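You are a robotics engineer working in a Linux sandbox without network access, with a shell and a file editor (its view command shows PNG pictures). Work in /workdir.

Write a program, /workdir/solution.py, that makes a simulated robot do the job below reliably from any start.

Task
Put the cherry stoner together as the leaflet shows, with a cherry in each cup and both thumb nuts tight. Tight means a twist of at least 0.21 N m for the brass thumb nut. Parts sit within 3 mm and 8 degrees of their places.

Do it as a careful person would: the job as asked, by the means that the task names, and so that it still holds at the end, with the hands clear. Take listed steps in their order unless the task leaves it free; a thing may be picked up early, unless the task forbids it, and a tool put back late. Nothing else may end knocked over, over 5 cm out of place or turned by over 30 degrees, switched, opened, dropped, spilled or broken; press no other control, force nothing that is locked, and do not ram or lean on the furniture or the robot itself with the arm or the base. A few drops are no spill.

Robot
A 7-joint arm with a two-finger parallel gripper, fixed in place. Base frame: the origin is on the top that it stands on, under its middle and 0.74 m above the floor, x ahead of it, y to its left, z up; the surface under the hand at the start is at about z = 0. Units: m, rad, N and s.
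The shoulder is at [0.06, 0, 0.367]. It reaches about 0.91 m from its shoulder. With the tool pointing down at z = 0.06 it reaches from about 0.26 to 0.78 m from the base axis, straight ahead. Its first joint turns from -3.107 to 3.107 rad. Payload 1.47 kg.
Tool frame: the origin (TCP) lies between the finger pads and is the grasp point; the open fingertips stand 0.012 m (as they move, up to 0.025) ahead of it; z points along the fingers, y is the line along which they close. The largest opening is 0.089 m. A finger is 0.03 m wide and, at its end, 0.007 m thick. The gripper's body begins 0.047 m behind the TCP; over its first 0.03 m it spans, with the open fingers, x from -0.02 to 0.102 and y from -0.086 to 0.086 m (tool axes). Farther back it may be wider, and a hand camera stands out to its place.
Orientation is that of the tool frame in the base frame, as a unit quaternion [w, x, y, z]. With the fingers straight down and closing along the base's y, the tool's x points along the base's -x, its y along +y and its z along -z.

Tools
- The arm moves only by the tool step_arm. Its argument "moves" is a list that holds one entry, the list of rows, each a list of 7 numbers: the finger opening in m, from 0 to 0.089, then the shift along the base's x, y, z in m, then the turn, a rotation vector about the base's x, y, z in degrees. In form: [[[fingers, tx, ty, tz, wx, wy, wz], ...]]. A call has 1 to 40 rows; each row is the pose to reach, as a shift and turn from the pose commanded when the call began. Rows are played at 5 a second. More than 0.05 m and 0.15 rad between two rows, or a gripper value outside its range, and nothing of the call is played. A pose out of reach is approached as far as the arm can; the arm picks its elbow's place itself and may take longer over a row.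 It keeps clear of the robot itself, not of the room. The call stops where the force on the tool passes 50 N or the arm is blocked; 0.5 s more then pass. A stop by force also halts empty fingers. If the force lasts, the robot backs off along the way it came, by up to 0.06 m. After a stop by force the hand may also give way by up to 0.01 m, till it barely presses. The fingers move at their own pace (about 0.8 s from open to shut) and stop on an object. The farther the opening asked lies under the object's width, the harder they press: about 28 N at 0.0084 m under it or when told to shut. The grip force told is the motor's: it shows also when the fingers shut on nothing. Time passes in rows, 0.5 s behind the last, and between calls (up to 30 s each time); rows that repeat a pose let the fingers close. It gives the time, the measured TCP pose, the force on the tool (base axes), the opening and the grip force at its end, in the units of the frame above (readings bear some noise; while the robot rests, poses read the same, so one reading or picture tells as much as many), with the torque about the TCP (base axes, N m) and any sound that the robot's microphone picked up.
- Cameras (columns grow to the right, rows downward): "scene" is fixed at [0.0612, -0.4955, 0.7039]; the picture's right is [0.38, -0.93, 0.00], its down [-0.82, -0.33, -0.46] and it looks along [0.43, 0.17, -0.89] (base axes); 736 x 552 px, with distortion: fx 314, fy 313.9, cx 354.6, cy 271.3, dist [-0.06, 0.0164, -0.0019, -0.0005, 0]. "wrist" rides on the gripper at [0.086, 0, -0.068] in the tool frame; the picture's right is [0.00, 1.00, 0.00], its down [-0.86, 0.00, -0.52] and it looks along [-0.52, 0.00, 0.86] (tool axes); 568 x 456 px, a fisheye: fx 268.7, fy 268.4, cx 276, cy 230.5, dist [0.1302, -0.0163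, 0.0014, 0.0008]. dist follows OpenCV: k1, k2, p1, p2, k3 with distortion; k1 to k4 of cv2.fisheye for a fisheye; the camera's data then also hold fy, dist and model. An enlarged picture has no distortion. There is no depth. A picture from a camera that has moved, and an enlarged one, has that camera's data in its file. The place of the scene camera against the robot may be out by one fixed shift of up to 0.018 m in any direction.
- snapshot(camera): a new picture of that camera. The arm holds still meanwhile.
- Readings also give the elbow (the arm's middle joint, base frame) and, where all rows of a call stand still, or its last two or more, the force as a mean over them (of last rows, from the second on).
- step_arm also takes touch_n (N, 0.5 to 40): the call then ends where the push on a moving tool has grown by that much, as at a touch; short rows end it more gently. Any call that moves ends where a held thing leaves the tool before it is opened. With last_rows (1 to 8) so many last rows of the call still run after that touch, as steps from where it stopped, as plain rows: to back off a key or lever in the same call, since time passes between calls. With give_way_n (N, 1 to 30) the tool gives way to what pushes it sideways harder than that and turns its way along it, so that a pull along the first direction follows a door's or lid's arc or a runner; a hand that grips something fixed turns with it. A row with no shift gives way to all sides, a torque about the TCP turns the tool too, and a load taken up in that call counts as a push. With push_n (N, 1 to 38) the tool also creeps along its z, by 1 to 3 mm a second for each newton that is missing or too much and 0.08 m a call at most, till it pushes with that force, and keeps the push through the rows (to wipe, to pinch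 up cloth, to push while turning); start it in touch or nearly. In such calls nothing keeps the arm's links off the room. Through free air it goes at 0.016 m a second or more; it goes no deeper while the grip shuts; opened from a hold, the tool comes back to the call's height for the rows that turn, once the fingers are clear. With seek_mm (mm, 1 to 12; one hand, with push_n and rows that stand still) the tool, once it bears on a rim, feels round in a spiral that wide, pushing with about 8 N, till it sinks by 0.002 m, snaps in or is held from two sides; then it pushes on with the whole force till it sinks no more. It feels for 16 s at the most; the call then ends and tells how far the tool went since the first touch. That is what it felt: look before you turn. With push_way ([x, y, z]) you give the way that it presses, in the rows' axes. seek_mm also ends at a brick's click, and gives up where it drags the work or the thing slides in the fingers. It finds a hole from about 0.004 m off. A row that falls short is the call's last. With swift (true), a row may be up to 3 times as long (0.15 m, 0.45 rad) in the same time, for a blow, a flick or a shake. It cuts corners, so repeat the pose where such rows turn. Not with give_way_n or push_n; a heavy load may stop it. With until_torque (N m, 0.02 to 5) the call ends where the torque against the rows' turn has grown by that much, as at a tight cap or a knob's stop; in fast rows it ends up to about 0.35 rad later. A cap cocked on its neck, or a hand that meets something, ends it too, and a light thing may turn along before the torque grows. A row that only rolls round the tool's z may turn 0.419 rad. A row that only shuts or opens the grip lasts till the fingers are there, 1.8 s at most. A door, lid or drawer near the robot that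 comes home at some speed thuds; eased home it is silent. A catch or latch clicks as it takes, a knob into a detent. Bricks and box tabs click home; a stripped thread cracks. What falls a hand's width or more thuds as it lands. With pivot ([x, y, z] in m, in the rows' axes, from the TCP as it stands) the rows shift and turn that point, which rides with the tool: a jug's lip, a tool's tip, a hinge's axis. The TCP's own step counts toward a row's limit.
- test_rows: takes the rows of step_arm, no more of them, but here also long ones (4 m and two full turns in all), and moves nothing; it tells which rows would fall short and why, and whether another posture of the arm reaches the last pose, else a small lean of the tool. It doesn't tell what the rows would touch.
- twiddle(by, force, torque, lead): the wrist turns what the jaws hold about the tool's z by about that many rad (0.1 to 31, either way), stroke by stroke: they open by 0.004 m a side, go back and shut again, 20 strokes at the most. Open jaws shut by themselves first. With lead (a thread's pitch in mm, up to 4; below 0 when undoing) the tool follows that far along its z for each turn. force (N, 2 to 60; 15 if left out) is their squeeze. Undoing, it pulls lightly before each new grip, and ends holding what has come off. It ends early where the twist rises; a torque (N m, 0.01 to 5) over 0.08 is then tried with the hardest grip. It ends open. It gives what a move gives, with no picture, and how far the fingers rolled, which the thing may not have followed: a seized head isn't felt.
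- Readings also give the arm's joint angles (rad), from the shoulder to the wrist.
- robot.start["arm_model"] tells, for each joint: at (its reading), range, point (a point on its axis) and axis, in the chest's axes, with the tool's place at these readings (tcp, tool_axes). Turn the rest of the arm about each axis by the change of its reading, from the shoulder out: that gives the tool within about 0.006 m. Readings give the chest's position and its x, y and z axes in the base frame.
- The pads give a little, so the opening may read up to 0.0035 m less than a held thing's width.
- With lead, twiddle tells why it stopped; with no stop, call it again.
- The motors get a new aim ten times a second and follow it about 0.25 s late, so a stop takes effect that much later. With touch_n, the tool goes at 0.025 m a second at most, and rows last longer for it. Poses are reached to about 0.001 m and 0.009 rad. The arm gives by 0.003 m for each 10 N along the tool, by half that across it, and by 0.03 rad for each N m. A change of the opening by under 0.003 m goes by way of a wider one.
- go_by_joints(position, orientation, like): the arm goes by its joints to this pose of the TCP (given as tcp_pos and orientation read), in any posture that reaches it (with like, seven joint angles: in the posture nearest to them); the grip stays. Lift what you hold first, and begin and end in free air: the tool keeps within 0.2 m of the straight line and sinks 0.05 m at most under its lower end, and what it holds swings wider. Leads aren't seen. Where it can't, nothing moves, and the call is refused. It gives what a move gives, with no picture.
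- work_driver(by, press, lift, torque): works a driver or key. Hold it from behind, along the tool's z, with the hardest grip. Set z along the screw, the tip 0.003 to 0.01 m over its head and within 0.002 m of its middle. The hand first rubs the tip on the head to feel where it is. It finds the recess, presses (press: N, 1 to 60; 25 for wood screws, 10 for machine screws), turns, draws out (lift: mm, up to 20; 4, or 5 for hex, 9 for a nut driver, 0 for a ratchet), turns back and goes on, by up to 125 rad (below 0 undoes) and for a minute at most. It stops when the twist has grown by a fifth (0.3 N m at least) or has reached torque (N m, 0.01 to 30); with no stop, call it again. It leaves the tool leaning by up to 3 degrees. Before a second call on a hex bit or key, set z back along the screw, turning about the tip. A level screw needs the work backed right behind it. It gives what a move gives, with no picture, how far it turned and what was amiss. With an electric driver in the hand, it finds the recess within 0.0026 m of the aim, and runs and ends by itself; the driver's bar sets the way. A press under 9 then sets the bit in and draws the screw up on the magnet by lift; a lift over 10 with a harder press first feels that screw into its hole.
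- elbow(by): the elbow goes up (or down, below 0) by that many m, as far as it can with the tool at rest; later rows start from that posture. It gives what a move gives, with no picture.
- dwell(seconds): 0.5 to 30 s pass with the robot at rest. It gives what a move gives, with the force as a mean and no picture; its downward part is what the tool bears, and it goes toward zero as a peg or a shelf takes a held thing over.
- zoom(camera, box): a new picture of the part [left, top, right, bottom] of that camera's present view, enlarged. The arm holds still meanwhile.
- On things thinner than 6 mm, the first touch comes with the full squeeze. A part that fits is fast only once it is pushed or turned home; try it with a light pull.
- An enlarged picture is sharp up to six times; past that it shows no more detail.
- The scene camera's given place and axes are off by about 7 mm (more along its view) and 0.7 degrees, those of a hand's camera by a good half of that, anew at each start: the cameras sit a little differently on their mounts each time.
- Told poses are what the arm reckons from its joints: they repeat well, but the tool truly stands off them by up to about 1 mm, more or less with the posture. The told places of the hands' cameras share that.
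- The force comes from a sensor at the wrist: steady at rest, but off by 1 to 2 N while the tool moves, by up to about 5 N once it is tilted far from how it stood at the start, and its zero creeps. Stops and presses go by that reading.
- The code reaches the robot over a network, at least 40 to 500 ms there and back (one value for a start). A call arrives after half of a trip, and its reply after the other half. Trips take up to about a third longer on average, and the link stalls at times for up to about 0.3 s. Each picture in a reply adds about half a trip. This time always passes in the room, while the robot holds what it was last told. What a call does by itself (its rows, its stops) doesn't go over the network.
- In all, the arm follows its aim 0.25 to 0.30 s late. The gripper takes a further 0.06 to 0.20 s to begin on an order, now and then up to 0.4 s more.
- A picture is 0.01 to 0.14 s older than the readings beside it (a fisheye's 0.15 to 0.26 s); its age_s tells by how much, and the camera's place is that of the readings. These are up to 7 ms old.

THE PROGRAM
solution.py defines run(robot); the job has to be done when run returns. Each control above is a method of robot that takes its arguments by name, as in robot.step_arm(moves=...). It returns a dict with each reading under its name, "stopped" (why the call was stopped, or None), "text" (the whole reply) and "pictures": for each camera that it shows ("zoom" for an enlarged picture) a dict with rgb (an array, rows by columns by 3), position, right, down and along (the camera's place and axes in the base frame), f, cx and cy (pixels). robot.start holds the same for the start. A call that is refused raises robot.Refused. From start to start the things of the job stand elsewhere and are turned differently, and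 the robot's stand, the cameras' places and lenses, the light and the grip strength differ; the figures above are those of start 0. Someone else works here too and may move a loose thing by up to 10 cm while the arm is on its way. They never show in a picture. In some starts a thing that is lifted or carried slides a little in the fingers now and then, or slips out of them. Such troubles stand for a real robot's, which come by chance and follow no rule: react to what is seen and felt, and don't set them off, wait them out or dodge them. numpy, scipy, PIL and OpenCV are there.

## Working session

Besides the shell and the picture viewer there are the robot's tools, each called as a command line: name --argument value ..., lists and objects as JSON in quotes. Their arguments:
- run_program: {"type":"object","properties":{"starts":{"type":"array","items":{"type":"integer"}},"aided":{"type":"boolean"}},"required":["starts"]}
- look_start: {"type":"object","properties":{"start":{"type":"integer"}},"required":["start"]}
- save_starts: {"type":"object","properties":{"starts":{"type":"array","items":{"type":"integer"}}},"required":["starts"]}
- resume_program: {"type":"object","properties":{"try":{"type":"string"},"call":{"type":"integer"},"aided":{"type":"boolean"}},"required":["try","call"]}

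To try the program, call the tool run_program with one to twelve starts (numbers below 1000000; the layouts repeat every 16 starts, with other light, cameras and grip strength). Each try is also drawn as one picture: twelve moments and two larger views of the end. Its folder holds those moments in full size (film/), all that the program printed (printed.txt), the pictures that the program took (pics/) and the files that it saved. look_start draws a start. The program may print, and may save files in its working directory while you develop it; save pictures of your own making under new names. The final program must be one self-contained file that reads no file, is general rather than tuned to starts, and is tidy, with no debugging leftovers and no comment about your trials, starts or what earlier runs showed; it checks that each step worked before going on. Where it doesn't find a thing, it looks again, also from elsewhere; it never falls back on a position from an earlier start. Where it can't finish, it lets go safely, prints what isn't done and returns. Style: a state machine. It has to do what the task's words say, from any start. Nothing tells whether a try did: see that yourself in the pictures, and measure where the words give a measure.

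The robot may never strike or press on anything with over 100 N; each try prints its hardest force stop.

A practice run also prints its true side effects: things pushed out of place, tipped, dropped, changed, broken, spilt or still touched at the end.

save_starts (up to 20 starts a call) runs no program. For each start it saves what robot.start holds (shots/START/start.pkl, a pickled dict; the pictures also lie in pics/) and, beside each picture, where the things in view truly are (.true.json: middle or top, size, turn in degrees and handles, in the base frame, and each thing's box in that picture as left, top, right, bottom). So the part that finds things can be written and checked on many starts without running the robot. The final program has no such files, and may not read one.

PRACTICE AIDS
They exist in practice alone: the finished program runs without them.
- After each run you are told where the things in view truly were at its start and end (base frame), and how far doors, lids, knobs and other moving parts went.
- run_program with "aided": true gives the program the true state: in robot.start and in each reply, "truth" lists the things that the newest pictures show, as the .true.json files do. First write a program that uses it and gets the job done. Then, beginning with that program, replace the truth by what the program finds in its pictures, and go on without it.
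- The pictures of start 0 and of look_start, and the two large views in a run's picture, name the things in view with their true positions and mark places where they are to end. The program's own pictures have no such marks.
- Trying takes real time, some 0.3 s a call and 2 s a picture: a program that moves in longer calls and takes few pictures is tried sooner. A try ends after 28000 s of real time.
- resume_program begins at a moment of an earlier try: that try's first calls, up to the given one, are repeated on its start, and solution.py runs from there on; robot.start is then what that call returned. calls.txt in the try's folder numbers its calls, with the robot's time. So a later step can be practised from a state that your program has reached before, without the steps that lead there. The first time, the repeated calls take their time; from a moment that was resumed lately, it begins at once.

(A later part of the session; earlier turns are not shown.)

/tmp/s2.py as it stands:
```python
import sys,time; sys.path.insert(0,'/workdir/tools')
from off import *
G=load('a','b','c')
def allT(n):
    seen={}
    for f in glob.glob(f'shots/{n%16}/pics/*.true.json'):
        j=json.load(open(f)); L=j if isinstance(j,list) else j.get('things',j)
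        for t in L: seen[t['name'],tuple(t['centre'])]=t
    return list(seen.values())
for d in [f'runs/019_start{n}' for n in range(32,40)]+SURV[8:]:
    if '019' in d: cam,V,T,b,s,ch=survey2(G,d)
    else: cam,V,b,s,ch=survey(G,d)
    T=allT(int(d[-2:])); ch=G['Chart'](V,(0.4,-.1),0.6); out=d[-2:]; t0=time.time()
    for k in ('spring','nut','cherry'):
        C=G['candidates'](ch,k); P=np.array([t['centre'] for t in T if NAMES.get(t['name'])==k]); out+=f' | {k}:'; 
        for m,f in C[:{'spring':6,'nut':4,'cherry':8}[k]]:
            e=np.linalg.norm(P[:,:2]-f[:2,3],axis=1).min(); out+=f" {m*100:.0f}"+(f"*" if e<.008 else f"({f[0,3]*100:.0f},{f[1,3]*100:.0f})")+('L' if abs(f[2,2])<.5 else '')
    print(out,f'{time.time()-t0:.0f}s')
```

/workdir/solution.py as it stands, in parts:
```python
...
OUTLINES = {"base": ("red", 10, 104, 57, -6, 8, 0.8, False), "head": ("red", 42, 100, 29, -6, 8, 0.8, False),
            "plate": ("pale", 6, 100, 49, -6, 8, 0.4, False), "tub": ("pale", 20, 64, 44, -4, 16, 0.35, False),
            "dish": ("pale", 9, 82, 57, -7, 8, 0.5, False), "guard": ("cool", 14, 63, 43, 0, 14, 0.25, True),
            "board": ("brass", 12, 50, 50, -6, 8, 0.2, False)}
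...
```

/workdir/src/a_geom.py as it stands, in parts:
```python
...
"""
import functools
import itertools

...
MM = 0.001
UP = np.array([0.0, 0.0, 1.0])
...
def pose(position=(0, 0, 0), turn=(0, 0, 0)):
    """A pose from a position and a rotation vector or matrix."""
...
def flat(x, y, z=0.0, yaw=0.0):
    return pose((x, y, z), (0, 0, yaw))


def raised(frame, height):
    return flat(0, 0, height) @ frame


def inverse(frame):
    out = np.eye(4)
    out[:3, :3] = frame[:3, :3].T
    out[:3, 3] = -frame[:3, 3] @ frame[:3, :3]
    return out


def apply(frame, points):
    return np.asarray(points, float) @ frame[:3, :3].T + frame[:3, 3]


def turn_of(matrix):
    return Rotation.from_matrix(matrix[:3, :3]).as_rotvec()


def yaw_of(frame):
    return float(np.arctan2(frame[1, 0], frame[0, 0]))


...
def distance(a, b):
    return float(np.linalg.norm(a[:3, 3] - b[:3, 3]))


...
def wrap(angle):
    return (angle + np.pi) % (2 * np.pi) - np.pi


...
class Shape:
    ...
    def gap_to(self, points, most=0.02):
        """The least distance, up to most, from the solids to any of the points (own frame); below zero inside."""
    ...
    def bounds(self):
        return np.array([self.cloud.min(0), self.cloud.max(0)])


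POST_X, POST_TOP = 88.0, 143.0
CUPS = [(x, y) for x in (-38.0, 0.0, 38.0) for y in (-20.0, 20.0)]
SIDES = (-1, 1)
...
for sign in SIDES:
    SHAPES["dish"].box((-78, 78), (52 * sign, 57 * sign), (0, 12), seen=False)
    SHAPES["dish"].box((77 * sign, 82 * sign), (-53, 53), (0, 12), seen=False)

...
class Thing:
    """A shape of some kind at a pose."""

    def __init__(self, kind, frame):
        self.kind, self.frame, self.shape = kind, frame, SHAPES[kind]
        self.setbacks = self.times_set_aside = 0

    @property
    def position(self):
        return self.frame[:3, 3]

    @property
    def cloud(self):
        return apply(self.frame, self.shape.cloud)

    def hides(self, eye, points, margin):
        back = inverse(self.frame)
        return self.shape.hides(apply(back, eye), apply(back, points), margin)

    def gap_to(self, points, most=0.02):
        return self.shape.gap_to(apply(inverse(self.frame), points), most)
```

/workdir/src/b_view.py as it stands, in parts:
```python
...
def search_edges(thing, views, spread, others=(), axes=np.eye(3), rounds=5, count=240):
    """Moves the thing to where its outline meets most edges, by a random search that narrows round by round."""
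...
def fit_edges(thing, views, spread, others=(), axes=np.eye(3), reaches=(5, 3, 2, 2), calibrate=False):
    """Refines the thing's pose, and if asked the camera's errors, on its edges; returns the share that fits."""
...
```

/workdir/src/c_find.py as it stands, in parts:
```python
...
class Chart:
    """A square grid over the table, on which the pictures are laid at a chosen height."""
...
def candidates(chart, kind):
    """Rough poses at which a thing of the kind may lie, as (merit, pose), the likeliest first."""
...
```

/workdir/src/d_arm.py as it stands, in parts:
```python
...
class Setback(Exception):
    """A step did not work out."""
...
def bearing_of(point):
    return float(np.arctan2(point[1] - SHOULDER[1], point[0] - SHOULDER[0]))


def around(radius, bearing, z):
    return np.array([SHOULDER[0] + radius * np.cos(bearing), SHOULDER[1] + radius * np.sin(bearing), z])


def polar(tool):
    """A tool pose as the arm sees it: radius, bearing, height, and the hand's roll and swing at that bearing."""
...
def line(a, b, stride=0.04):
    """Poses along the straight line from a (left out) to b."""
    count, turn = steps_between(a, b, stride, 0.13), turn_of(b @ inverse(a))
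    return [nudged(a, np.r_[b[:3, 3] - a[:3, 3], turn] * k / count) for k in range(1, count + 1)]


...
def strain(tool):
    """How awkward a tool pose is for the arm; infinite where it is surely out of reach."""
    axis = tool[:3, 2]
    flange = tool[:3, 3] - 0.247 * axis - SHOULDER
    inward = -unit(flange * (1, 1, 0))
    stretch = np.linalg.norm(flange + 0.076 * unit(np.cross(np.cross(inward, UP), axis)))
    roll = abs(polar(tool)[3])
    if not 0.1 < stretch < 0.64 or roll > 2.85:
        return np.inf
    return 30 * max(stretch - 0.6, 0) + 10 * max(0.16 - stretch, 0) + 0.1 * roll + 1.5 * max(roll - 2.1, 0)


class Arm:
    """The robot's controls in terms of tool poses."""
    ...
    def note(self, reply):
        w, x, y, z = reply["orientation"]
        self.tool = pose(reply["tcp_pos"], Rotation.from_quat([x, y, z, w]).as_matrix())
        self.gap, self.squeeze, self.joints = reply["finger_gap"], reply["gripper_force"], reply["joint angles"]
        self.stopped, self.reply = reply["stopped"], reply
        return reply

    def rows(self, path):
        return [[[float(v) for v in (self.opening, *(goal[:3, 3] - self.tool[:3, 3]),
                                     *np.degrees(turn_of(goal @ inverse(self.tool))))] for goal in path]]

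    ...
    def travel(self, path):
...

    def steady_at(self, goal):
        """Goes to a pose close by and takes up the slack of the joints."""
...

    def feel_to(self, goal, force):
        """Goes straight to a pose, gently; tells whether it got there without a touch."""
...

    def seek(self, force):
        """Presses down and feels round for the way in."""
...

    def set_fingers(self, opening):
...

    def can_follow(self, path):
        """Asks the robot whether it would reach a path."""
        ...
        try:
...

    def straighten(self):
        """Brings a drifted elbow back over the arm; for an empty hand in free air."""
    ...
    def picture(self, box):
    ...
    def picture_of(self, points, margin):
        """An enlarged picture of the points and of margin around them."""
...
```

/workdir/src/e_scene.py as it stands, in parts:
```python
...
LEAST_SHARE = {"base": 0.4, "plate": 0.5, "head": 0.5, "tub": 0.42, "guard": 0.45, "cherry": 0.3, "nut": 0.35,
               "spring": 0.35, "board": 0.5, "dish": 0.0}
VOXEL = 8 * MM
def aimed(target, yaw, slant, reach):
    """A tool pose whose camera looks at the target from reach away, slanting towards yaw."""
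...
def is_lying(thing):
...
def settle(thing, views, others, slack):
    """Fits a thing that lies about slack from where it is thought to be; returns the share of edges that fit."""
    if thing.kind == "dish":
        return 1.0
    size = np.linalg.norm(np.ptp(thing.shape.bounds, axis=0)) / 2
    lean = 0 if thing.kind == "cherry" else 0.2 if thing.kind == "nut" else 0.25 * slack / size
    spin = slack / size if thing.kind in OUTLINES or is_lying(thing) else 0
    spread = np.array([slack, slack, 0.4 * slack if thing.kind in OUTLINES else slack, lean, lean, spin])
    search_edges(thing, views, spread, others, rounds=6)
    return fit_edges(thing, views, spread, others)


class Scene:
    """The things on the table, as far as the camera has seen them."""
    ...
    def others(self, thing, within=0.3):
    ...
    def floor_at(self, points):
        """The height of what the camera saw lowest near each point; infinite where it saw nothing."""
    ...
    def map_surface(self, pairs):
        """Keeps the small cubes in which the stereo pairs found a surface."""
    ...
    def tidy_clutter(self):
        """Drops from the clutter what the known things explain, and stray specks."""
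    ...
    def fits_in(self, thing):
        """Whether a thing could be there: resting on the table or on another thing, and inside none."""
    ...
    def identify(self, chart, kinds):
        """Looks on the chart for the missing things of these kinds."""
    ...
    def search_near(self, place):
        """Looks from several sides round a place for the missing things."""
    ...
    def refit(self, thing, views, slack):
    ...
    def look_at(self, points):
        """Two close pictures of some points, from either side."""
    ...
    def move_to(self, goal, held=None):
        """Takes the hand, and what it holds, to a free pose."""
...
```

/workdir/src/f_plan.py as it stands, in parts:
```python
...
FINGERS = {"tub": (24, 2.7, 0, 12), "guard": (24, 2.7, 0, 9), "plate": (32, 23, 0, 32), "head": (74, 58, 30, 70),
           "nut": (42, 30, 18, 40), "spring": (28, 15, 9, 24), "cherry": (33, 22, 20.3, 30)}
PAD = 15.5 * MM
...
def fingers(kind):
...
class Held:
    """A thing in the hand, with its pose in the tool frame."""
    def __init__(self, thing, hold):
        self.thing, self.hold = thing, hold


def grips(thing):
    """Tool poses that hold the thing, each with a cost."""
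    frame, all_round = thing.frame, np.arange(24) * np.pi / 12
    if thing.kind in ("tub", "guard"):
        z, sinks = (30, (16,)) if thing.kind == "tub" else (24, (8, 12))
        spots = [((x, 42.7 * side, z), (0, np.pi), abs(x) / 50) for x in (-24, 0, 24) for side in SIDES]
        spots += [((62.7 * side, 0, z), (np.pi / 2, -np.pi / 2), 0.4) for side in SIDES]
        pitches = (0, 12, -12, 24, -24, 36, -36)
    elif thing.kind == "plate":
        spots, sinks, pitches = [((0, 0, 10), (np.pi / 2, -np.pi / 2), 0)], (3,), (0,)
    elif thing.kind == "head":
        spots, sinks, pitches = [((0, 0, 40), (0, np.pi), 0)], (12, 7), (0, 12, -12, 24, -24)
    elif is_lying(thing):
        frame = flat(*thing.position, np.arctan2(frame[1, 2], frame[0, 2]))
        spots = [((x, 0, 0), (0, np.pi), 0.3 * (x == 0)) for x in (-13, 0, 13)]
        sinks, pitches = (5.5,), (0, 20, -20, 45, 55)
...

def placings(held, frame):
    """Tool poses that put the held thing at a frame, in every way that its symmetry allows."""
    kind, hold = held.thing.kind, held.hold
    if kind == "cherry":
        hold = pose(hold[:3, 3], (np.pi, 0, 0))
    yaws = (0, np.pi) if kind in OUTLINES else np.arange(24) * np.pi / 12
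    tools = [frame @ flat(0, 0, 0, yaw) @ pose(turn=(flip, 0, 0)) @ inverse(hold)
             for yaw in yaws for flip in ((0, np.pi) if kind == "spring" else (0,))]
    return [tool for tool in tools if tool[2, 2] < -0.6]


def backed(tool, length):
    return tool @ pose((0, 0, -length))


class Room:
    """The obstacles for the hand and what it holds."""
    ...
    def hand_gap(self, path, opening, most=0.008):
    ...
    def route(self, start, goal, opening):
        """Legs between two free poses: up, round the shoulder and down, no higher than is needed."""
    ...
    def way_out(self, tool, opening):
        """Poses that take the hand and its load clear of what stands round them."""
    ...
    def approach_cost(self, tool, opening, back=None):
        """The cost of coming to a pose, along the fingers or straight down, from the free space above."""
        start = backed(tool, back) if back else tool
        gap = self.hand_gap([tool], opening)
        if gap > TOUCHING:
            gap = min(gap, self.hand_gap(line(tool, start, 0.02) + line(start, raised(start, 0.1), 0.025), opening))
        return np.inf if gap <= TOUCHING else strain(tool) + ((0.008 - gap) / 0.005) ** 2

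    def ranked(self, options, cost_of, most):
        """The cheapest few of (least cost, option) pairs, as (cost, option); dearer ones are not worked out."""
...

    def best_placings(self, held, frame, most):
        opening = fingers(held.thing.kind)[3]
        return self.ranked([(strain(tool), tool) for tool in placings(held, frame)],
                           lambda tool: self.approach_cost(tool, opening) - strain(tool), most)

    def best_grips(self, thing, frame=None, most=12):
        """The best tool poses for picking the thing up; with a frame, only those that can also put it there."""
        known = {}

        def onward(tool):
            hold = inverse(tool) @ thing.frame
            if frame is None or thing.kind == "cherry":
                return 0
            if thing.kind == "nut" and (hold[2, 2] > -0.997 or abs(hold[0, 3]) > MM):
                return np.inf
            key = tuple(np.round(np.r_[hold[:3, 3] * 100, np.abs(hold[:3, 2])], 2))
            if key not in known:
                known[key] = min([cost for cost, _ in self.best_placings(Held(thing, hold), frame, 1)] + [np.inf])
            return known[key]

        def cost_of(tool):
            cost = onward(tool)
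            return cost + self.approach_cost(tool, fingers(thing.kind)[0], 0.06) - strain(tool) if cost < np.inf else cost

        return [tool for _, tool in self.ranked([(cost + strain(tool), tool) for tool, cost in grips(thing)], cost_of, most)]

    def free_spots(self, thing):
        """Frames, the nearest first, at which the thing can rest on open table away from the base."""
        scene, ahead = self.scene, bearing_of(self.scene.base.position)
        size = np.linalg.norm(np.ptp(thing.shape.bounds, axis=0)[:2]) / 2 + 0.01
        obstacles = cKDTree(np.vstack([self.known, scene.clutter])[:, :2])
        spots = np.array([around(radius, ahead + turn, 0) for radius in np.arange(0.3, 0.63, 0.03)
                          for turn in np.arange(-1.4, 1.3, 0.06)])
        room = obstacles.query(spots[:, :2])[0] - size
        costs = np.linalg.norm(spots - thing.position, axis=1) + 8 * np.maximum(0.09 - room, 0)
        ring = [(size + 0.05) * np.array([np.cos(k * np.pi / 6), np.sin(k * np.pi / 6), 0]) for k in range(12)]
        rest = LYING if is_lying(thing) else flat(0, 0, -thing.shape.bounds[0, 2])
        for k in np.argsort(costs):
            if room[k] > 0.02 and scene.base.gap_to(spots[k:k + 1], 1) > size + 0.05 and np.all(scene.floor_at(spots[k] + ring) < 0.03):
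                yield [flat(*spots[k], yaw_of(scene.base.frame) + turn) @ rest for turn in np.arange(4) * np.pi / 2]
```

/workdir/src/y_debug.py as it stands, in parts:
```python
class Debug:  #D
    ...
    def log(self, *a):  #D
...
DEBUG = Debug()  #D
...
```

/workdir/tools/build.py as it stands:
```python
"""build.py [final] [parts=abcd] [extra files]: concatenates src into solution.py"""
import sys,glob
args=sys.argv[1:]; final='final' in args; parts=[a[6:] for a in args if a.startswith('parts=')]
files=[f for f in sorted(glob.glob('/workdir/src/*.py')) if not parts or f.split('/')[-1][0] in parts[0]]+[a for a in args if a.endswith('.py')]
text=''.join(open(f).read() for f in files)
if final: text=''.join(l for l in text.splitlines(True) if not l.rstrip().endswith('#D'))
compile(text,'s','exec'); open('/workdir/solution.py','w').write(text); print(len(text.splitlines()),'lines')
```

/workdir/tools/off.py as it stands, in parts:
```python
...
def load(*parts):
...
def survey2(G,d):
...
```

```bash
cd /workdir; cat > src/g_machine.py <<'E'


# ---------------------------------------------------------------- the job

class Slot:
    """A part's place on the base (mm), and how the part goes in."""

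    def __init__(self, kind, place, hover, release=0.0, short=2.5):
        self.kind, self.place, self.filled = kind, pose(np.array(place) * MM), None
        self.hover, self.release, self.short = hover * MM, release * MM, short * MM


def leaflet_steps():
    posts = [POST_X * side for side in SIDES]
    return [Slot("tub", (0, 0, 10), hover=18), Slot("plate", (0, 0, 46), hover=104),
            *(Slot("cherry", (x, y, 62.5), hover=24, release=4.5) for x, y in CUPS),
            Slot("guard", (0, 0, 52), hover=28, short=3.5),
            *(Slot("spring", (x, 0, 94.7), hover=80, short=12) for x in posts),
            Slot("head", (0, 0, 83.5), hover=30, short=12),
            *(Slot("nut", (x, 0, 135), hover=14, release=8, short=3) for x in posts)]


TWIST, THREAD_PITCH_MM = 0.3, 1.25
CHERRY_OPENINGS = np.array([20.3, 18.3, 16.8]) * MM
MOST_SETBACKS = 30


class Assembly:
    """The state machine. Each state is a method that returns the next state; a Setback leads to recover."""

    def __init__(self, robot):
        self.arm = Arm(robot)
        self.scene, self.slots = Scene(self.arm), leaflet_steps()
        self.thing = self.slot = self.grip = self.held = self.target = None
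        self.setbacks = self.surveys = 0
        self.trouble = None

    def run(self):
        state = self.find_base
        while state:
            DEBUG.log('>', state.__name__, self.thing and self.thing.kind, self.slot is not None)  #D
            try:
                state = state()
            except (Setback, self.arm.robot.Refused) as trouble:
                DEBUG.log('SETBACK', state.__name__, self.thing and self.thing.kind, str(trouble)[:160], self.arm.tool[:3, 3])  #D
                self.setbacks, self.trouble = self.setbacks + 1, trouble
                state = self.recover if self.setbacks < MOST_SETBACKS and self.scene.base else self.give_up

    # ---- getting to know the table

    def find_base(self):
        arm, scene, ahead = self.arm, self.scene, bearing_of(self.arm.tool[:3, 3])
        for bearing in ahead + np.array([0, 0.6, -0.6, 1.2, -1.2]):
            middle, views = around(0.47, bearing, 0), []
            for side in SIDES:
                scene.move_to(aimed(middle, bearing, 0.05, 0.5) @ pose((0, 0.06 * side, 0)))
                views.append(arm.picture((106, 0, 446, 340)))
            arm.camera.table_colour = np.median([view.image.reshape(-1, 3) for view in views], (0, 1))
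            for merit, frame in candidates(Chart(views, middle, 0.4), "base")[:3]:
                base = Thing("base", frame)
                if merit > 0.4 and settle(base, views, (), 6 * MM) > LEAST_SHARE["base"]:
                    scene.base = base
                    scene.fixed.append(base)
                    return self.calibrate
        raise Setback("the stoner's base was not found")

    def calibrate(self):
        """Sees the base from several sides, which gives both its place and the camera's seat on the hand."""
        arm, base, views = self.arm, self.scene.base, []
        base.frame = flat(*base.position[:2], 0, yaw_of(base.frame))
        for turn, slant, reach in ((-1.4, 0.35, 0.36), (-1.4, -0.1, 0.26), (0, 0.35, 0.3), (0, -0.15, 0.26),
                                   (1.4, -0.1, 0.26), (1.4, 0.35, 0.36), (0.4, 0, 0.45)):
            self.scene.move_to(aimed(base.position + 0.04 * UP, bearing_of(base.position) + turn, slant, reach))
            views.append(arm.picture_of(base.cloud, 0.015))
        spread = (0.01, 0.01, 0.2 * MM, 0, 0, 0.05)
        share = fit_edges(base, views, spread, reaches=(16, 12, 8, 6, 4, 3, 2, 2), calibrate=True)
        DEBUG.log('base', share, base.position, np.degrees(yaw_of(base.frame)), arm.camera.error * 1000)  #D
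        if share < LEAST_SHARE["base"]:
            raise Setback("the base could not be measured")
        return self.survey

    def survey(self):
        self.scene.survey(wide=self.surveys % 2 == 1)
        self.surveys += 1
        return self.choose

    # ---- one part after the other

    def frame_of(self, slot):
        return self.scene.base.frame @ slot.place

    def crowds_base(self, thing):
        beyond = np.abs(apply(inverse(self.scene.base.frame), thing.cloud)[:, :2]) - self.scene.base.shape.boxes[0][1, :2]
        return np.linalg.norm(np.maximum(beyond, 0), axis=1).min() < (0.028 if thing.kind in ("nut", "spring") else 0.004)

    def choose(self):
        scene, slot = self.scene, next((slot for slot in self.slots if not slot.filled), None)
        if slot is None:
            return self.inspect
        self.arm.straighten()
        at_hand = [thing for thing in scene.loose if thing.kind == slot.kind]
        if not at_hand or (self.surveys == 1 and any(map(scene.missing, PARTS))):
            self.trouble = f"no {slot.kind} was found"
            return self.survey if self.surveys < 5 else self.give_up
        goal = self.frame_of(slot)
        wanted = min(at_hand, key=lambda thing: thing.setbacks + distance(thing.frame, goal) - self.crowds_base(thing))
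        in_the_way = [thing for thing in scene.loose
                      if thing is not wanted and thing.times_set_aside < 2 and self.crowds_base(thing)]
        in_the_way.sort(key=lambda thing: thing.setbacks - thing.cloud[:, 2].max())
        self.thing, self.slot = (in_the_way[0], None) if in_the_way else (wanted, slot)
        return self.locate

    def locate(self):
        scene, thing = self.scene, self.thing
        if scene.refit(thing, scene.look_at(thing.cloud), 2.5 * MM) >= LEAST_SHARE[thing.kind] and scene.fits_in(thing):
            scene.tidy_clutter()
            return self.plan
        scene.loose.remove(thing)
        raise Setback(f"the {thing.kind} is not where it was seen")

    def plan(self):
        """Chooses a grip that serves to put the part in its place, else one to set it or a neighbour aside."""
        arm, scene, thing = self.arm, self.scene, self.thing
        room = Room(scene, without=[thing])
        for slot in dict.fromkeys([self.slot, None]):
            for grip in room.best_grips(thing, raised(self.frame_of(slot), slot.release) if slot else None):
                legs = Room(scene).route(arm.tool, backed(grip, 0.06), fingers(thing.kind)[0])
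                if arm.can_follow(sum(legs, []) + [grip]):
                    self.grip, self.slot = grip, slot
                    DEBUG.log('  grip', polar(grip), 'gap', room.hand_gap([grip], fingers(thing.kind)[0]), 'slot', slot is not None)  #D
                    return self.reach
                DEBUG.log('  unreachable', polar(grip))  #D
        neighbours = [other for other in scene.others(thing, 0.2) if other in scene.loose and other.times_set_aside < 2]
        for other in sorted(neighbours, key=lambda other: other.gap_to(thing.cloud, 0.2)):
            if Room(scene, without=[thing, other]).best_grips(thing, most=1):
                self.thing, self.slot = other, None
                other.times_set_aside += 1
                return self.locate
        raise Setback(f"there is no way to grip the {thing.kind}")

    def confirm(self):
        """Looks whether the part still lies as it was measured, and moves the grip along with a small change."""
        thing, before = self.thing, self.thing.frame
        view = self.arm.picture_of(thing.cloud, 0.05)
        spread = (1.5 * MM, 1.5 * MM, 0.1 * MM, 0, 0, 0.02 * (thing.kind in OUTLINES or is_lying(thing)))
        share = fit_edges(thing, [view], spread, self.scene.others(thing), reaches=(7, 5, 3, 2.5))
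        DEBUG.log('  confirm', share, (thing.position - before[:3, 3]) * 1000, DEBUG.error(thing))  #D
        if share < 0.7 * LEAST_SHARE[thing.kind] or distance(thing.frame, before) > 3 * MM:
            thing.frame = before
            if thing.setbacks < 3:
                raise Setback(f"the {thing.kind} does not lie as it did")
        self.grip = thing.frame @ inverse(before) @ self.grip

    def reach(self):
        arm = self.arm
        arm.opening = fingers(self.thing.kind)[0]
        self.scene.move_to(backed(self.grip, 0.06))
        self.confirm()
        arm.steady_at(backed(self.grip, 0.06))
        if not arm.feel_to(self.grip, 4) and distance(arm.tool, self.grip) > 2.5 * MM:
            raise Setback(f"the hand met something on its way to the {self.thing.kind}")
        self.confirm()
        arm.steady_at(self.grip)
        return self.grasp

    def grasp(self):
        arm, thing = self.arm, self.thing
        _, width, squeezed, _ = fingers(thing.kind)
        for opening in CHERRY_OPENINGS if thing.kind == "cherry" else [squeezed]:
            arm.set_fingers(opening)
            if arm.squeeze > 1.5:
                break
        DEBUG.log('  shut', arm.gap * 1000, arm.squeeze)  #D
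        if not arm.holds or abs(arm.gap - width) > 4.5 * MM:
            raise Setback(f"the fingers did not close on the {thing.kind}")
        self.held = Held(thing, inverse(arm.tool) @ thing.frame)
        for step in Room(self.scene, self.held).way_out(arm.tool, arm.gap):
            arm.travel(line(arm.tool, step, 0.008))
        self.measure_hold()
        return self.carry

    def measure_hold(self):
        """Finds how the part sits in the fingers; tells how far it has shifted there."""
        arm, held, thing = self.arm, self.held, self.thing
        if not arm.holds:
            raise Setback(f"the {thing.kind} slipped out")
        view = arm.picture_of(apply(arm.tool @ held.hold, thing.shape.cloud), 0.05)
        thing.frame, before = view.tool @ held.hold, held.hold
        spread = np.array([1.5, 0.6, 2.5, 12, 30, 8] if thing.kind in OUTLINES else [0.6, 0.4, 2, 5, 20, 0]) * MM
        spread[3:] *= thing.kind != "cherry"
        search_edges(thing, [view], spread, axes=view.tool[:3, :3])
        share = fit_edges(thing, [view], spread, axes=view.tool[:3, :3], reaches=(6, 4, 3, 2.5))
        if share > 0.6 * LEAST_SHARE[thing.kind]:
            held.hold = inverse(view.tool) @ thing.frame
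        DEBUG.log('  hold', share, (held.hold[:3, 3] - before[:3, 3]) * 1000, np.degrees(turn_of(held.hold @ inverse(before))).round(1), DEBUG.error(thing), arm.gap * 1000, arm.squeeze)  #D
        return float(np.linalg.norm(apply(held.hold, thing.shape.cloud) - apply(before, thing.shape.cloud), axis=1).max())

    def seat(self):
        """The tool's pose when the part is at its target."""
        hold = self.held.hold
        return self.target @ inverse(pose(hold[:3, 3], (np.pi, 0, 0)) if self.thing.kind == "cherry" else hold)

    def hover(self):
        return raised(self.seat(), self.slot.hover if self.slot else 0.025)

    def targets(self, room):
        """Where the held part could go, the best first: its slot (if it has one), then free spots on the table."""
        if self.slot:
            for _, target in room.best_placings(self.held, [raised(self.frame_of(self.slot), self.slot.release)], 8):
                yield self.slot, target
        for frames in itertools.islice(room.free_spots(self.thing), 12):
            for _, target in room.best_placings(self.held, frames, 3):
                yield None, target

    def carry(self):
        arm, room = self.arm, Room(self.scene, self.held)
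        for self.slot, self.target in self.targets(room):
            legs = room.route(arm.tool, self.hover(), arm.gap)
            if arm.can_follow(sum(legs, []) + [self.seat()]):
                DEBUG.log('  seat', polar(self.seat()), 'slot', self.slot is not None, 'top', max([0] + [leg[-1][2, 3] for leg in legs]))  #D
                for leg in legs:
                    arm.travel(leg)
                return self.carry if self.measure_hold() > 3 * MM else self.insert
            DEBUG.log('  unreachable', polar(self.seat()))  #D
        raise Setback(f"there is nowhere to put the {self.thing.kind}")

    def lower(self):
        """Lowers the part till it touches; tells how far it is then from its seat."""
        arm, floor = self.arm, self.seat()[2, 3]
        beyond = 0 if self.slot and self.slot.kind == "cherry" else 2 * MM
        arm.feel_to(raised(arm.tool, floor - beyond - arm.tool[2, 3]), 4)
        DEBUG.log('  lowered', (arm.tool[:3, 3] - self.seat()[:3, 3]) * 1000, arm.reply['force'], arm.reply['torque'], (arm.stopped or '')[:60], arm.gap * 1000)  #D
        if not arm.holds:
            raise Setback(f"the {self.thing.kind} slipped out")
        return arm.tool[2, 3] - floor

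    def insert(self):
        arm, allowed = self.arm, self.slot.short if self.slot else 4 * MM
        for attempt in range(3):
            arm.steady_at(self.hover())
            short = self.lower()
            if short > allowed and attempt and self.slot and self.thing.kind != "cherry":
                arm.seek(7)
                DEBUG.log('  seek', (arm.tool[:3, 3] - self.seat()[:3, 3]) * 1000, (arm.stopped or '')[:90])  #D
                short = self.lower()
            if short <= allowed:
                return self.tighten if self.slot and self.slot.kind == "nut" else self.release
            arm.travel(line(arm.tool, raised(arm.tool, self.hover()[2, 3] - arm.tool[2, 3]), 0.01))
            self.measure_hold()
        raise Setback(f"the {self.thing.kind} does not go in")

    def tighten(self):
        arm, tight = self.arm, 0
        for _ in range(7):
            arm.note(arm.robot.twiddle(by=25, force=20, torque=TWIST, lead=THREAD_PITCH_MM))
            DEBUG.log('  twiddle', arm.reply.get('fingers rolled'), arm.stopped, (arm.tool[:3, 3] - self.seat()[:3, 3]) * 1000, np.array(arm.joints))  #D
            tight = tight + 1 if "torque" in (arm.stopped or "") else 0
            if tight == 2:
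                break
        self.thing.tight = tight == 2
        return self.release

    def release(self):
        arm, scene, thing = self.arm, self.scene, self.thing
        arm.set_fingers(fingers(thing.kind)[3])
        thing.frame, self.held = raised(self.target, -self.slot.release if self.slot else 0), None
        arm.travel(line(arm.tool, raised(arm.tool, 0.03), 0.008))
        if self.slot:
            return self.check
        thing.times_set_aside += 1
        return self.choose

    def sits(self, thing, slot, views):
        """Whether the pictures show the part in its slot."""
        share, goal = self.scene.refit(thing, views, 1.5 * MM), self.frame_of(slot)
        lean = 0 if thing.kind == "cherry" else np.arccos(min(1, abs(thing.frame[2, 2])))
        turn = abs(wrap(2 * (yaw_of(thing.frame) - yaw_of(goal)))) / 2 if thing.kind in OUTLINES else 0
        DEBUG.log('  sits', thing.kind, (thing.position - goal[:3, 3]) * 1000, np.degrees(lean), np.degrees(turn))  #D
        return (share >= 0.75 * LEAST_SHARE[thing.kind] and max(lean, turn) < 0.11
                and distance(thing.frame, goal) < (4.5 if thing.kind == "cherry" else 2.8) * MM)

    def check(self):
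        scene, thing = self.scene, self.thing
        if not self.sits(thing, self.slot, scene.look_at(thing.cloud)) or (thing.kind == "nut" and not thing.tight):
            raise Setback(f"the {thing.kind} does not sit right")
        scene.loose.remove(thing)
        scene.placed.append(thing)
        self.slot.filled, thing.frame = thing, self.frame_of(self.slot)
        return self.choose

    # ---- setbacks and the end

    def recover(self):
        """Gets the hand clear, and looks again for the part if it is no longer where it was."""
        arm, scene, thing = self.arm, self.scene, self.thing
        if thing is None:
            return self.calibrate if not self.surveys else self.choose
        thing.setbacks += 1
        if self.held and arm.holds:
            self.slot = None
            return self.carry
        if self.held:
            thing.frame, self.held = arm.tool @ self.held.hold, None
            scene.loose.remove(thing)
        arm.set_fingers(max(arm.opening, fingers(thing.kind)[0]))
        if arm.tool[2, 3] < 0.2:
            arm.travel(line(arm.tool, backed(arm.tool, 0.05), 0.01))
        if thing not in scene.loose + scene.placed:
            scene.search_near(thing.position)
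        return self.choose

    def inspect(self):
        views = self.scene.look_at(self.scene.base.cloud)
        astray = [slot.kind for slot in self.slots[-3:] if not self.sits(slot.filled, slot, views)]
        print("Not sure of: " + ", ".join(astray) if astray else "The stoner is put together and both nuts are tight.")
        return None

    def give_up(self):
        """Puts down what is held, draws the hand back and tells what is left."""
        arm = self.arm
        with contextlib.suppress(Setback, arm.robot.Refused):
            if self.held and arm.holds:
                arm.feel_to(raised(arm.tool, -arm.tool[2, 3]), 3)
                arm.set_fingers(fingers(self.thing.kind)[3])
            arm.travel(line(arm.tool, raised(arm.tool, max(0.02, 0.25 - arm.tool[2, 3])), 0.02))
        print(f"Stopped, since {self.trouble}. Not done:", ", ".join(slot.kind for slot in self.slots if not slot.filled))
        return None


def run(robot):
    pickle.dump(dict(robot.start), open('start.pkl', 'wb'))  #D
    Assembly(robot).run()
E
python - <<'E'
s=open('/workdir/src/f_plan.py').read()
a=s.index('def placings'); b=s.index('def backed')
s=s[:a]+'''def placings(held, frame):
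    """(frame, tool pose) pairs that put the held thing at a frame, in every way that its symmetry allows."""
    kind, back = held.thing.kind, inverse(held.upright)
    yaws = (0, np.pi) if kind in OUTLINES else np.arange(24) * np.pi / 12
    frames = [frame @ flat(0, 0, 0, yaw) @ pose(turn=(flip, 0, 0))
              for yaw in yaws for flip in ((0, np.pi) if kind == "spring" else (0,))]
    return [(frame, frame @ back) for frame in frames if (frame @ back)[2, 2] < -0.6]


'''+s[b:]
s=s.replace('''        self.thing, self.hold = thing, hold
''','''        self.thing, self.hold = thing, hold

    @property
    def upright(self):
        """The pose in the tool frame by which the thing is put down; a cherry has no up of its own."""
        return pose(self.hold[:3, 3], (np.pi, 0, 0)) if self.thing.kind == "cherry" else self.hold
''')
a=s.index('    def best_placings'); b=s.index('    def best_grips')
s=s[:a]+'''    def best_placings(self, held, frames, most):
        """The best frames, among these and their symmetric twins, for putting the held thing down, with their costs."""
        opening, back = fingers(held.thing.kind)[3], inverse(held.upright)
        options = [(strain(tool) + 2 * (1 + tool[2, 2]), twin) for frame in frames for twin, tool in placings(held, frame)]
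        return self.ranked(options, lambda twin: self.approach_cost(twin @ back, opening), most)

'''+s[b:]
s=s.replace("else strain(tool) + ((0.008 - gap) / 0.005) ** 2","else ((0.008 - gap) / 0.005) ** 2").replace("0.06) - strain(tool) if cost","0.06) if cost").replace("Held(thing, hold), frame, 1)","Held(thing, hold), [frame], 1)")
s=s.replace("key = tuple(np.round(np.r_[hold[:3, 3] * 100, np.abs(hold[:3, 2])], 2))","key = tuple(np.round(np.r_[hold[:3, 3] * 100, hold[:3, 2]], 2) + 0.0) + (thing.kind in OUTLINES and round(hold[0, 0]),)")
open('/workdir/src/f_plan.py','w').write(s)
s=open('/workdir/src/g_machine.py').read()
s=s.replace('''        hold = self.held.hold
        return self.target @ inverse(pose(hold[:3, 3], (np.pi, 0, 0)) if self.thing.kind == "cherry" else hold)
''','''        return self.target @ inverse(self.held.upright)
''')
open('/workdir/src/g_machine.py','w').write(s)
s=open('/workdir/src/d_arm.py').read()
s=s.replace('''    def rows(self, path):''','''    @property
    def holds(self):
        return self.squeeze > 0.6 and self.gap > 1.2 * MM

    def rows(self, path):''')
open('/workdir/src/d_arm.py','w').write(s)
s=open('/workdir/src/a_geom.py').read()
s=s.replace("import functools\n","import contextlib\nimport functools\n").replace("        self.setbacks = self.times_set_aside = 0\n","        self.setbacks, self.times_set_aside, self.tight = 0, 0, False\n")
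open('/workdir/src/a_geom.py','w').write(s)
E
cat > tools/p_off.py <<'E'
"""Offline dry run of the planner on the saved surveys."""
import sys,time,os; sys.path.insert(0,'/workdir/tools')
from off import *
G=load('a','b','c','d','e','f','g','y'); globals().update({k:v for k,v in G.items() if not k.startswith('__')})
DEBUG.log=lambda *a: None
for n in eval(sys.argv[1]):
    f=f'/tmp/sc{n}.pkl'
    if not os.path.exists(f):
        cam,V,T,b,s,ch=survey2(G,f'runs/019_start{n}'); S=Scene(None); S.base=b; S.fixed.append(b); S.map_surface(zip(V[::2],V[1::2]))
        S.identify(Chart(V,(0.4,-.1),0.6),['dish','board',*PARTS]); S.tidy_clutter()
        pickle.dump((S.surface,S.clutter,[(t.kind,t.frame) for t in S.fixed+S.loose]),open(f,'wb'))
    su,cl,L=pickle.load(open(f,'rb')); S=Scene(None); S.surface,S.clutter=su,cl; S.fixed=[]
    for k,fr in L:
        t=Thing(k,fr); low=t.cloud[:,2].min()
        if k in OUTLINES: t.frame=flat(*t.position[:2],0,yaw_of(fr))
        elif k=='cherry': t.frame[2,3]=.014
        elif low<.005: t.frame=raised(fr,-low)
        (S.loose if k in PARTS else S.fixed).append(t)
    S.base=[t for t in S.fixed if t.kind=='base'][0]
    A=Assembly.__new__(Assembly); A.scene=S; out=[]; t0=time.time()
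    def aside(t):
        R=Room(S,without=[t]); g=R.best_grips(t,None)
        if not g: out.append(f'!!NOGRIP {t.kind}'); return
        h=Held(t,inverse(g[0])@t.frame); R=Room(S,h); fr=next(R.free_spots(t)); c,tg=R.best_placings(h,fr,1)[0]; t.frame=tg; out.append(f'aside:{t.kind}(p{np.degrees(np.arccos(-g[0][2,2])):.0f})->{np.round(tg[:2,3],2)}')
    for t in list(S.loose):
        if A.crowds_base(t): aside(t)
    for slot in leaflet_steps():
        goal=A.frame_of(slot); t=min([t for t in S.loose if t.kind==slot.kind],key=lambda t:distance(t.frame,goal)); R=Room(S,without=[t]); g=R.best_grips(t,raised(goal,slot.release))
        if not g: aside(t); g=R.best_grips(t,raised(goal,slot.release))
        if not g: out.append(f'!!FAIL {t.kind}')
        else:
            h=Held(t,inverse(g[0])@t.frame); R2=Room(S,h); P=R2.best_placings(h,[raised(goal,slot.release)],1)
            if not P: out.append(f'!!NOPLACE {t.kind}')
            else:
                seat=P[0][1]@inverse(h.upright); w=R2.way_out(g[0],fingers(t.kind)[1]); legs=R2.route(w[-1],raised(seat,slot.hover),fingers(t.kind)[1])
                out.append(f"{t.kind[:2]}:p{np.degrees(np.arccos(-g[0][2,2])):.0f}g{R.hand_gap([g[0]],fingers(t.kind)[0])*1e3:.0f}/{R2.hand_gap([seat],fingers(t.kind)[3])*1e3:.0f}h{max(l[-1][2,3] for l in legs)*100:.0f}"+('S' if len(w)>1 else ''))
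        S.loose.remove(t); S.placed.append(t); t.frame=goal
    print(n,f'{time.time()-t0:.0f}s',' '.join(out))
E
python tools/p_off.py "(32,33,35,39)"
```

```text
32 5s aside:nut(p18)->[ 0.42 -0.05] tu:pnang8/8h20 pl:p0g8/8h19 ch:p0g7/8h19 ch:p35g5/8h19 ch:p0g6/8h17 ch:p0g6/3h19 ch:p25g7/8h12 ch:p15g8/5h18 gu:p24g8/3h20 sp:p1g8/7h21 sp:p45g5/8h20 he:p0g8/8h17 nu:p0g8/8h18 aside:nut(p35)->[ 0.36 -0.04] nu:p0g8/8h18
33 5s aside:spring(p0)->[0.28 0.21] tu:p0g8/8h20 pl:p0g8/8h19 ch:p25g6/8h19 ch:p0g7/8h19 ch:p0g7/8h19 ch:p0g7/3h19 ch:p25g6/8h15 ch:p25g5/4h13 gu:p24g8/5h20 sp:p45g6/8h20 sp:p16g8/7h21 he:p0g8/8h17 nu:p14g8/8h19 nu:p4g8/8h18
35 5s aside:nut(p23)->[ 0.39 -0.04] aside:spring(p0)->[ 0.54 -0.04] tu:p0g8/8h20 pl:p0g8/8h19 ch:p15g8/8h19 ch:p0g4/8h19 ch:p0g8/8h19 ch:p0g7/3h19 ch:p0g3/8h14 ch:p0g4/3h19 gu:p36g8/5h20 sp:p45g8/8h20 sp:p15g8/7h21 he:p24g7/8h18 nu:p0g8/8h18 nu:p3g8/8h21/workdir/tools/p_off.py:36: RuntimeWarning: invalid value encountered in arccos
  out.append(f"{t.kind[:2]}:p{np.degrees(np.arccos(-g[0][2,2])):.0f}g{R.hand_gap([g[0]],fingers(t.kind)[0])*1e3:.0f}/{R2.hand_gap([seat],fingers(t.kind)[3])*1e3:.0f}h{max(l[-1][2,3] for l in legs)*100:.0f}"+('S' if len(w)>1 else ''))
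Traceback (most recent call last):
  File "/workdir/tools/p_off.py", line 26, in <module>
    if A.crowds_base(t): aside(t)
                         ~~~~~^^^
  File "/workdir/tools/p_off.py", line 24, in aside
    h=Held(t,inverse(g[0])@t.frame); R=Room(S,h); fr=next(R.free_spots(t)); c,tg=R.best_placings(h,fr,1)[0]; t.frame=tg; out.append(f'aside:{t.kind}(p{np.degrees(np.arccos(-g[0][2,2])):.0f})->{np.round(tg[:2,3],2)}')
                                                     ~~~~^^^^^^^^^^^^^^^^^
StopIteration
```

```bash
cd /workdir; python - <<'E'
s=open('/workdir/src/f_plan.py').read()
a=s.index('    def free_spots')
s=s[:a]+'''    def free_spots(self, thing):
        """Frames, the best first, at which the thing can rest on open table away from the base."""
        scene, ahead = self.scene, bearing_of(self.scene.base.position)
        obstacles = cKDTree(np.vstack([self.known, scene.clutter])[:, :2])
        rest = LYING if is_lying(thing) else flat(0, 0, -thing.shape.bounds[0, 2])
        low, high = np.sort(apply(rest, thing.shape.bounds), 0)
        footprint = np.array([(x, y, 0) for x in np.linspace(low[0], high[0], 7) for y in np.linspace(low[1], high[1], 3)])
        options = []
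        for radius, turn, yaw in itertools.product(np.arange(0.3, 0.63, 0.03), np.arange(-1.4, 1.3, 0.06), (0, np.pi / 2)):
            frame = flat(*around(radius, ahead + turn, 0), yaw_of(scene.base.frame) + yaw)
            room = obstacles.query(apply(frame, footprint)[:, :2], distance_upper_bound=0.1)[0].min()
            if room > 0.025:
                options.append((distance(frame, thing.frame) + 8 * max(0.1 - room, 0), frame))
        for _, frame in sorted(options, key=lambda entry: entry[0]):
            surround = apply(frame, footprint + 0.045 * np.sign(footprint.round(3)))
            if scene.base.gap_to(surround) > 0.01 and np.all(scene.floor_at(surround) < 0.03):
                yield frame @ rest
'''
open('/workdir/src/f_plan.py','w').write(s)
s=open('/workdir/src/g_machine.py').read()
s=s.replace('''        for frames in itertools.islice(room.free_spots(self.thing), 12):
            for _, target in room.best_placings(self.held, frames, 3):''','''        for frame in itertools.islice(room.free_spots(self.thing), 20):
            for _, target in room.best_placings(self.held, [frame], 2):''')
open('/workdir/src/g_machine.py','w').write(s)
s=open('/workdir/tools/p_off.py').read()
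s=s.replace("best_placings(h,fr,1)","best_placings(h,[fr],1)").replace("np.arccos(-g[0][2,2])","np.arccos(min(1,-g[0][2,2]))")
s=s.replace("        if not g: aside(t);","""        if len(sys.argv)>2 and t.kind==sys.argv[2]:
            V=[(c+strain(x),R.hand_gap([x],fingers(t.kind)[0]),R.approach_cost(x,fingers(t.kind)[0],.06)) for x,c in grips(t) if c==0]; print(t.position.round(3),' '.join(f'{a:.1f}/{b*1e3:.0f}/{c:.1f}' for a,b,c in V[::2]))
        if not g: aside(t);""")
open('/workdir/tools/p_off.py','w').write(s)
E
python tools/p_off.py "(32,)" cherry;  python tools/p_off.py "(39,34,38,36,37)"
```

```text
[ 0.229 -0.215  0.014] 0.0/-3/inf 0.1/-1/inf 0.1/4/0.8 0.2/2/1.3 0.2/-3/inf 1.0/-2/inf inf/-3/inf 1.0/-1/inf 0.2/4/0.8 0.2/2/1.3 0.1/-3/inf 0.1/-2/inf
[ 0.205 -0.169  0.014] 0.0/-2/inf 0.1/-3/inf 0.1/-3/inf 0.2/-3/inf 0.2/-2/inf 1.0/-3/inf inf/-2/inf 1.0/-3/inf 0.2/-3/inf 0.2/-3/inf 0.1/-2/inf 0.1/-3/inf
[ 0.186 -0.244  0.014] 0.0/6/0.1 0.1/-0/inf 0.1/-1/inf 0.2/0/inf 0.2/-2/inf 1.0/2/1.4 inf/5/0.5 1.0/-0/inf 0.2/-1/inf 0.2/0/inf 0.1/-2/inf 0.1/2/1.4
[ 0.159 -0.196  0.014] 0.0/6/0.2 0.1/-1/inf 0.1/-2/inf 0.2/-4/inf 0.2/-2/inf 1.0/1/1.9 inf/-2/inf 1.0/-2/inf 0.2/-2/inf 0.2/-4/inf 0.1/-2/inf 0.1/1/1.9
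[ 0.144 -0.268  0.014] 0.0/1/inf 0.1/-3/inf 0.1/-3/inf 0.2/-2/inf 0.2/-3/inf 1.0/-3/inf inf/1/inf 1.0/-3/inf 0.2/-3/inf 0.2/-2/inf 0.1/-3/inf 0.1/-3/inf
[ 0.115 -0.222  0.014] 0.0/-3/inf 0.1/-3/inf 0.1/-2/inf 0.2/3/1.1 0.2/-1/inf 1.0/-3/inf inf/-3/inf 1.0/-3/inf 0.2/-2/inf 0.2/-5/inf 0.1/-3/inf 0.1/-3/inf
32 6s aside:nut(p18)->[ 0.42 -0.05] tu:p0g8/8h20 pl:p0g8/8h19 ch:p0g7/8h19 ch:p35g5/8h19 ch:p0g6/8h17 ch:p0g6/3h19 ch:p25g7/8h12 ch:p15g8/5h18 gu:p24g8/3h20 sp:p1g8/7h21 sp:p45g5/8h20 he:p0g8/8h17 nu:p0g8/8h18 aside:nut(p35)->[ 0.36 -0.04] nu:p0g8/8h18
39 7s aside:head(p0)->[ 0.05 -0.51] tu:p0g8/8h20 pl:p0g8/8h19 ch:p0g2/8h19 ch:p0g2/8h19 ch:p0g5/8h19 ch:p0g6/3h14 ch:p25g4/8h13 ch:p0g4/3h14 !!NOGRIP guard !!FAIL guard sp:p1g8/7h21 sp:p15g8/7h21 he:p0g8/8h28 nu:p12g8/8h18 nu:p10g8/8h18
34 5s aside:head(p0)->[0.42 0.01] tu:p0g8/8h20 pl:p0g8/8h19 ch:p15g4/8h19 ch:p0g5/8h19 ch:p15g7/8h19 ch:p0g8/3h19 ch:p25g5/8h15 ch:p25g8/5h13 gu:p36g8/5h20 !!NOGRIP spring !!FAIL spring sp:p0g8/7h21 he:p0g8/8h17 nu:p3g5/8h18 nu:p5g8/8h18
38 4s aside:head(p0)->[0.35 0.31] tu:p0g8/8h20 pl:p0g8/8h19 ch:p0g6/8h19 ch:p0g3/8h19 ch:p0g6/8h14 ch:p0g7/3h19 ch:p25g7/8h12 ch:p0g4/3h17 gu:p36g8/1h20 sp:p0g8/7h21 sp:p3g8/7h24 he:p0g8/8h17 nu:p7g6/8h18 nu:p6g8/8h18
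36 6s aside:nut(p8)->[ 0.39 -0.04] tu:p0g8/8h20 pl:p0g8/8h19 ch:p0g3/8h19 ch:p0g3/8h19 ch:p0g8/8h17 ch:p0g8/3h19 ch:p0g1/8h13 ch:p0g1/3h19 gu:p24g8/5h20 sp:p1g8/7h21 sp:p4g8/7h21 he:p0g8/8h17 nu:p0g8/8h18 nu:p5g8/8h18
37 4s tu:p0g8/8h20 pl:p0g8/8h19 ch:p15g3/8h19 ch:p0g5/8h19 ch:p0g8/8h19 ch:p0g7/3h19 ch:p25g7/8h19 ch:p15g6/5h18 gu:p36g8/5h20 sp:p16g8/7h21 sp:p1g8/7h21 he:p0g8/8h17 nu:p3g8/8h18 nu:p5g8/8h18
```

```bash
cd /workdir; python - <<'E'
s=open('/workdir/src/a_geom.py').read()
s=s.replace('(52 * sign, 57 * sign), (0, 12), seen=False)','(53 * sign, 57.5 * sign), (6, 12), trim=14)').replace('(77 * sign, 82 * sign), (-53, 53), (0, 12), seen=False)','(78 * sign, 82.5 * sign), (-53, 53), (6, 12), trim=14)')
open('/workdir/src/a_geom.py','w').write(s)
s=open('/workdir/src/e_scene.py').read()
s=s.replace('''    if thing.kind == "dish":
        return 1.0
''','').replace('"dish": 0.0','"dish": 0.3')
open('/workdir/src/e_scene.py','w').write(s)
s=open('/workdir/src/f_plan.py').read()
s=s.replace('"cherry": (33, 22','"cherry": (31, 22')
s=s.replace('''        obstacles = cKDTree(np.vstack([self.known, scene.clutter])[:, :2])
''','''        obstacles, clutter = cKDTree(np.vstack([self.known, scene.clutter])[:, :2]), cKDTree(scene.clutter[:, :2])
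''').replace('''                options.append((distance(frame, thing.frame) + 8 * max(0.1 - room, 0), frame))''','''                cramped = 8 * max(0.1 - room, 0) + 4 * max(0.25 - clutter.query(frame[:2, 3])[0], 0)
                options.append((distance(frame, thing.frame) + cramped, frame))''')
open('/workdir/src/f_plan.py','w').write(s)
s=open('/workdir/tools/p_off.py').read()
s=s.replace("for x,c in grips(t) if c==0]","for x,c in grips(t) if strain(x)<9]")
open('/workdir/tools/p_off.py','w').write(s)
E
python /tmp/s4.py "(33,34,37,39)" v | grep "dish" | cut -c1-120; python tools/p_off.py "(39,)" guard | cut -c1-700
```

```text
  cand dish 0.999 0.698 [0.284, -0.086, 0.001] 0.014 True
found dish [0.284, -0.086, 0.001] ERR[1.3, -0.6, 1.1] lean 0.8/0 yaw -1.4
  cand dish 0.999 0.694 [0.184, -0.207, -0.001] 0.02 True
found dish [0.184, -0.207, -0.001] ERR[-1.0, -3.0, -0.7] lean 1.1/0 yaw 0.4
  cand dish 0.999 0.624 [0.179, -0.229, 0.001] 0.018 True
found dish [0.179, -0.229, 0.001] ERR[0.4, -2.4, 0.8] lean 1.0/0 yaw -1.6
  cand dish 0.999 0.702 [0.201, -0.22, 0.001] 0.021 True
found dish [0.201, -0.22, 0.001] ERR[4.2, 0.1, 1.3] lean 1.2/0 yaw 0.4
[ 0.744 -0.415  0.   ] 2.6/-13/inf 2.3/-12/inf
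39 7s aside:head(p0)->[0.35 0.08] tu:p0g8/8h20 pl:p0g8/8h19 ch:p15g4/8h19 ch:p0g4/8h19 ch:p0g6/8h19 ch:p0g7/3h14 ch:p0g3/8h13 ch:p0g4/3h13 !!NOGRIP guard !!FAIL guard sp:p1g8/7h21 sp:p15g8/7h21 he:p0g8/8h17 nu:p12g8/8h18 nu:p10g8/8h18
```

```bash
cd /workdir; python - <<'E'
s=open('/workdir/src/f_plan.py').read()
s=s.replace('''abs(x) / 50) for x in (-24, 0, 24) for side in SIDES]
        spots += [((62.7 * side, 0, z), (np.pi / 2, -np.pi / 2), 0.4) for side in SIDES]
        pitches = (0, 12, -12, 24, -24, 36, -36)''','''abs(x) / 50) for x in (-41, -22, 0, 22, 41) for side in SIDES]
        spots += [((62.7 * side, y, z), (np.pi / 2, -np.pi / 2), 0.4 + abs(y) / 50) for y in (-21, 0, 21) for side in SIDES]
        pitches = (0, 12, -12, 24, -24, 36, -36, 48)''')
open('/workdir/src/f_plan.py','w').write(s)
s=open('/workdir/src/d_arm.py').read()
s=s.replace("stretch < 0.64 or","stretch < 0.65 or")
open('/workdir/src/d_arm.py','w').write(s)
E
python tools/p_off.py "(39,35,38)" | grep -o "gu[a:][^ ]*\|aside[^ ]* *[^ ]*" | tr '\n' ' '; python tools/build.py
```

```text
aside:head(p0)->[0.35 0.08] gu:p36g8/3h20 aside:nut(p23)->[ 0.42 aside:spring(p0)->[ 0.54 gu:p24g8/3h20 aside:head(p0)->[0.35 0.31] gu:p24g8/3h20 1540 lines
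```

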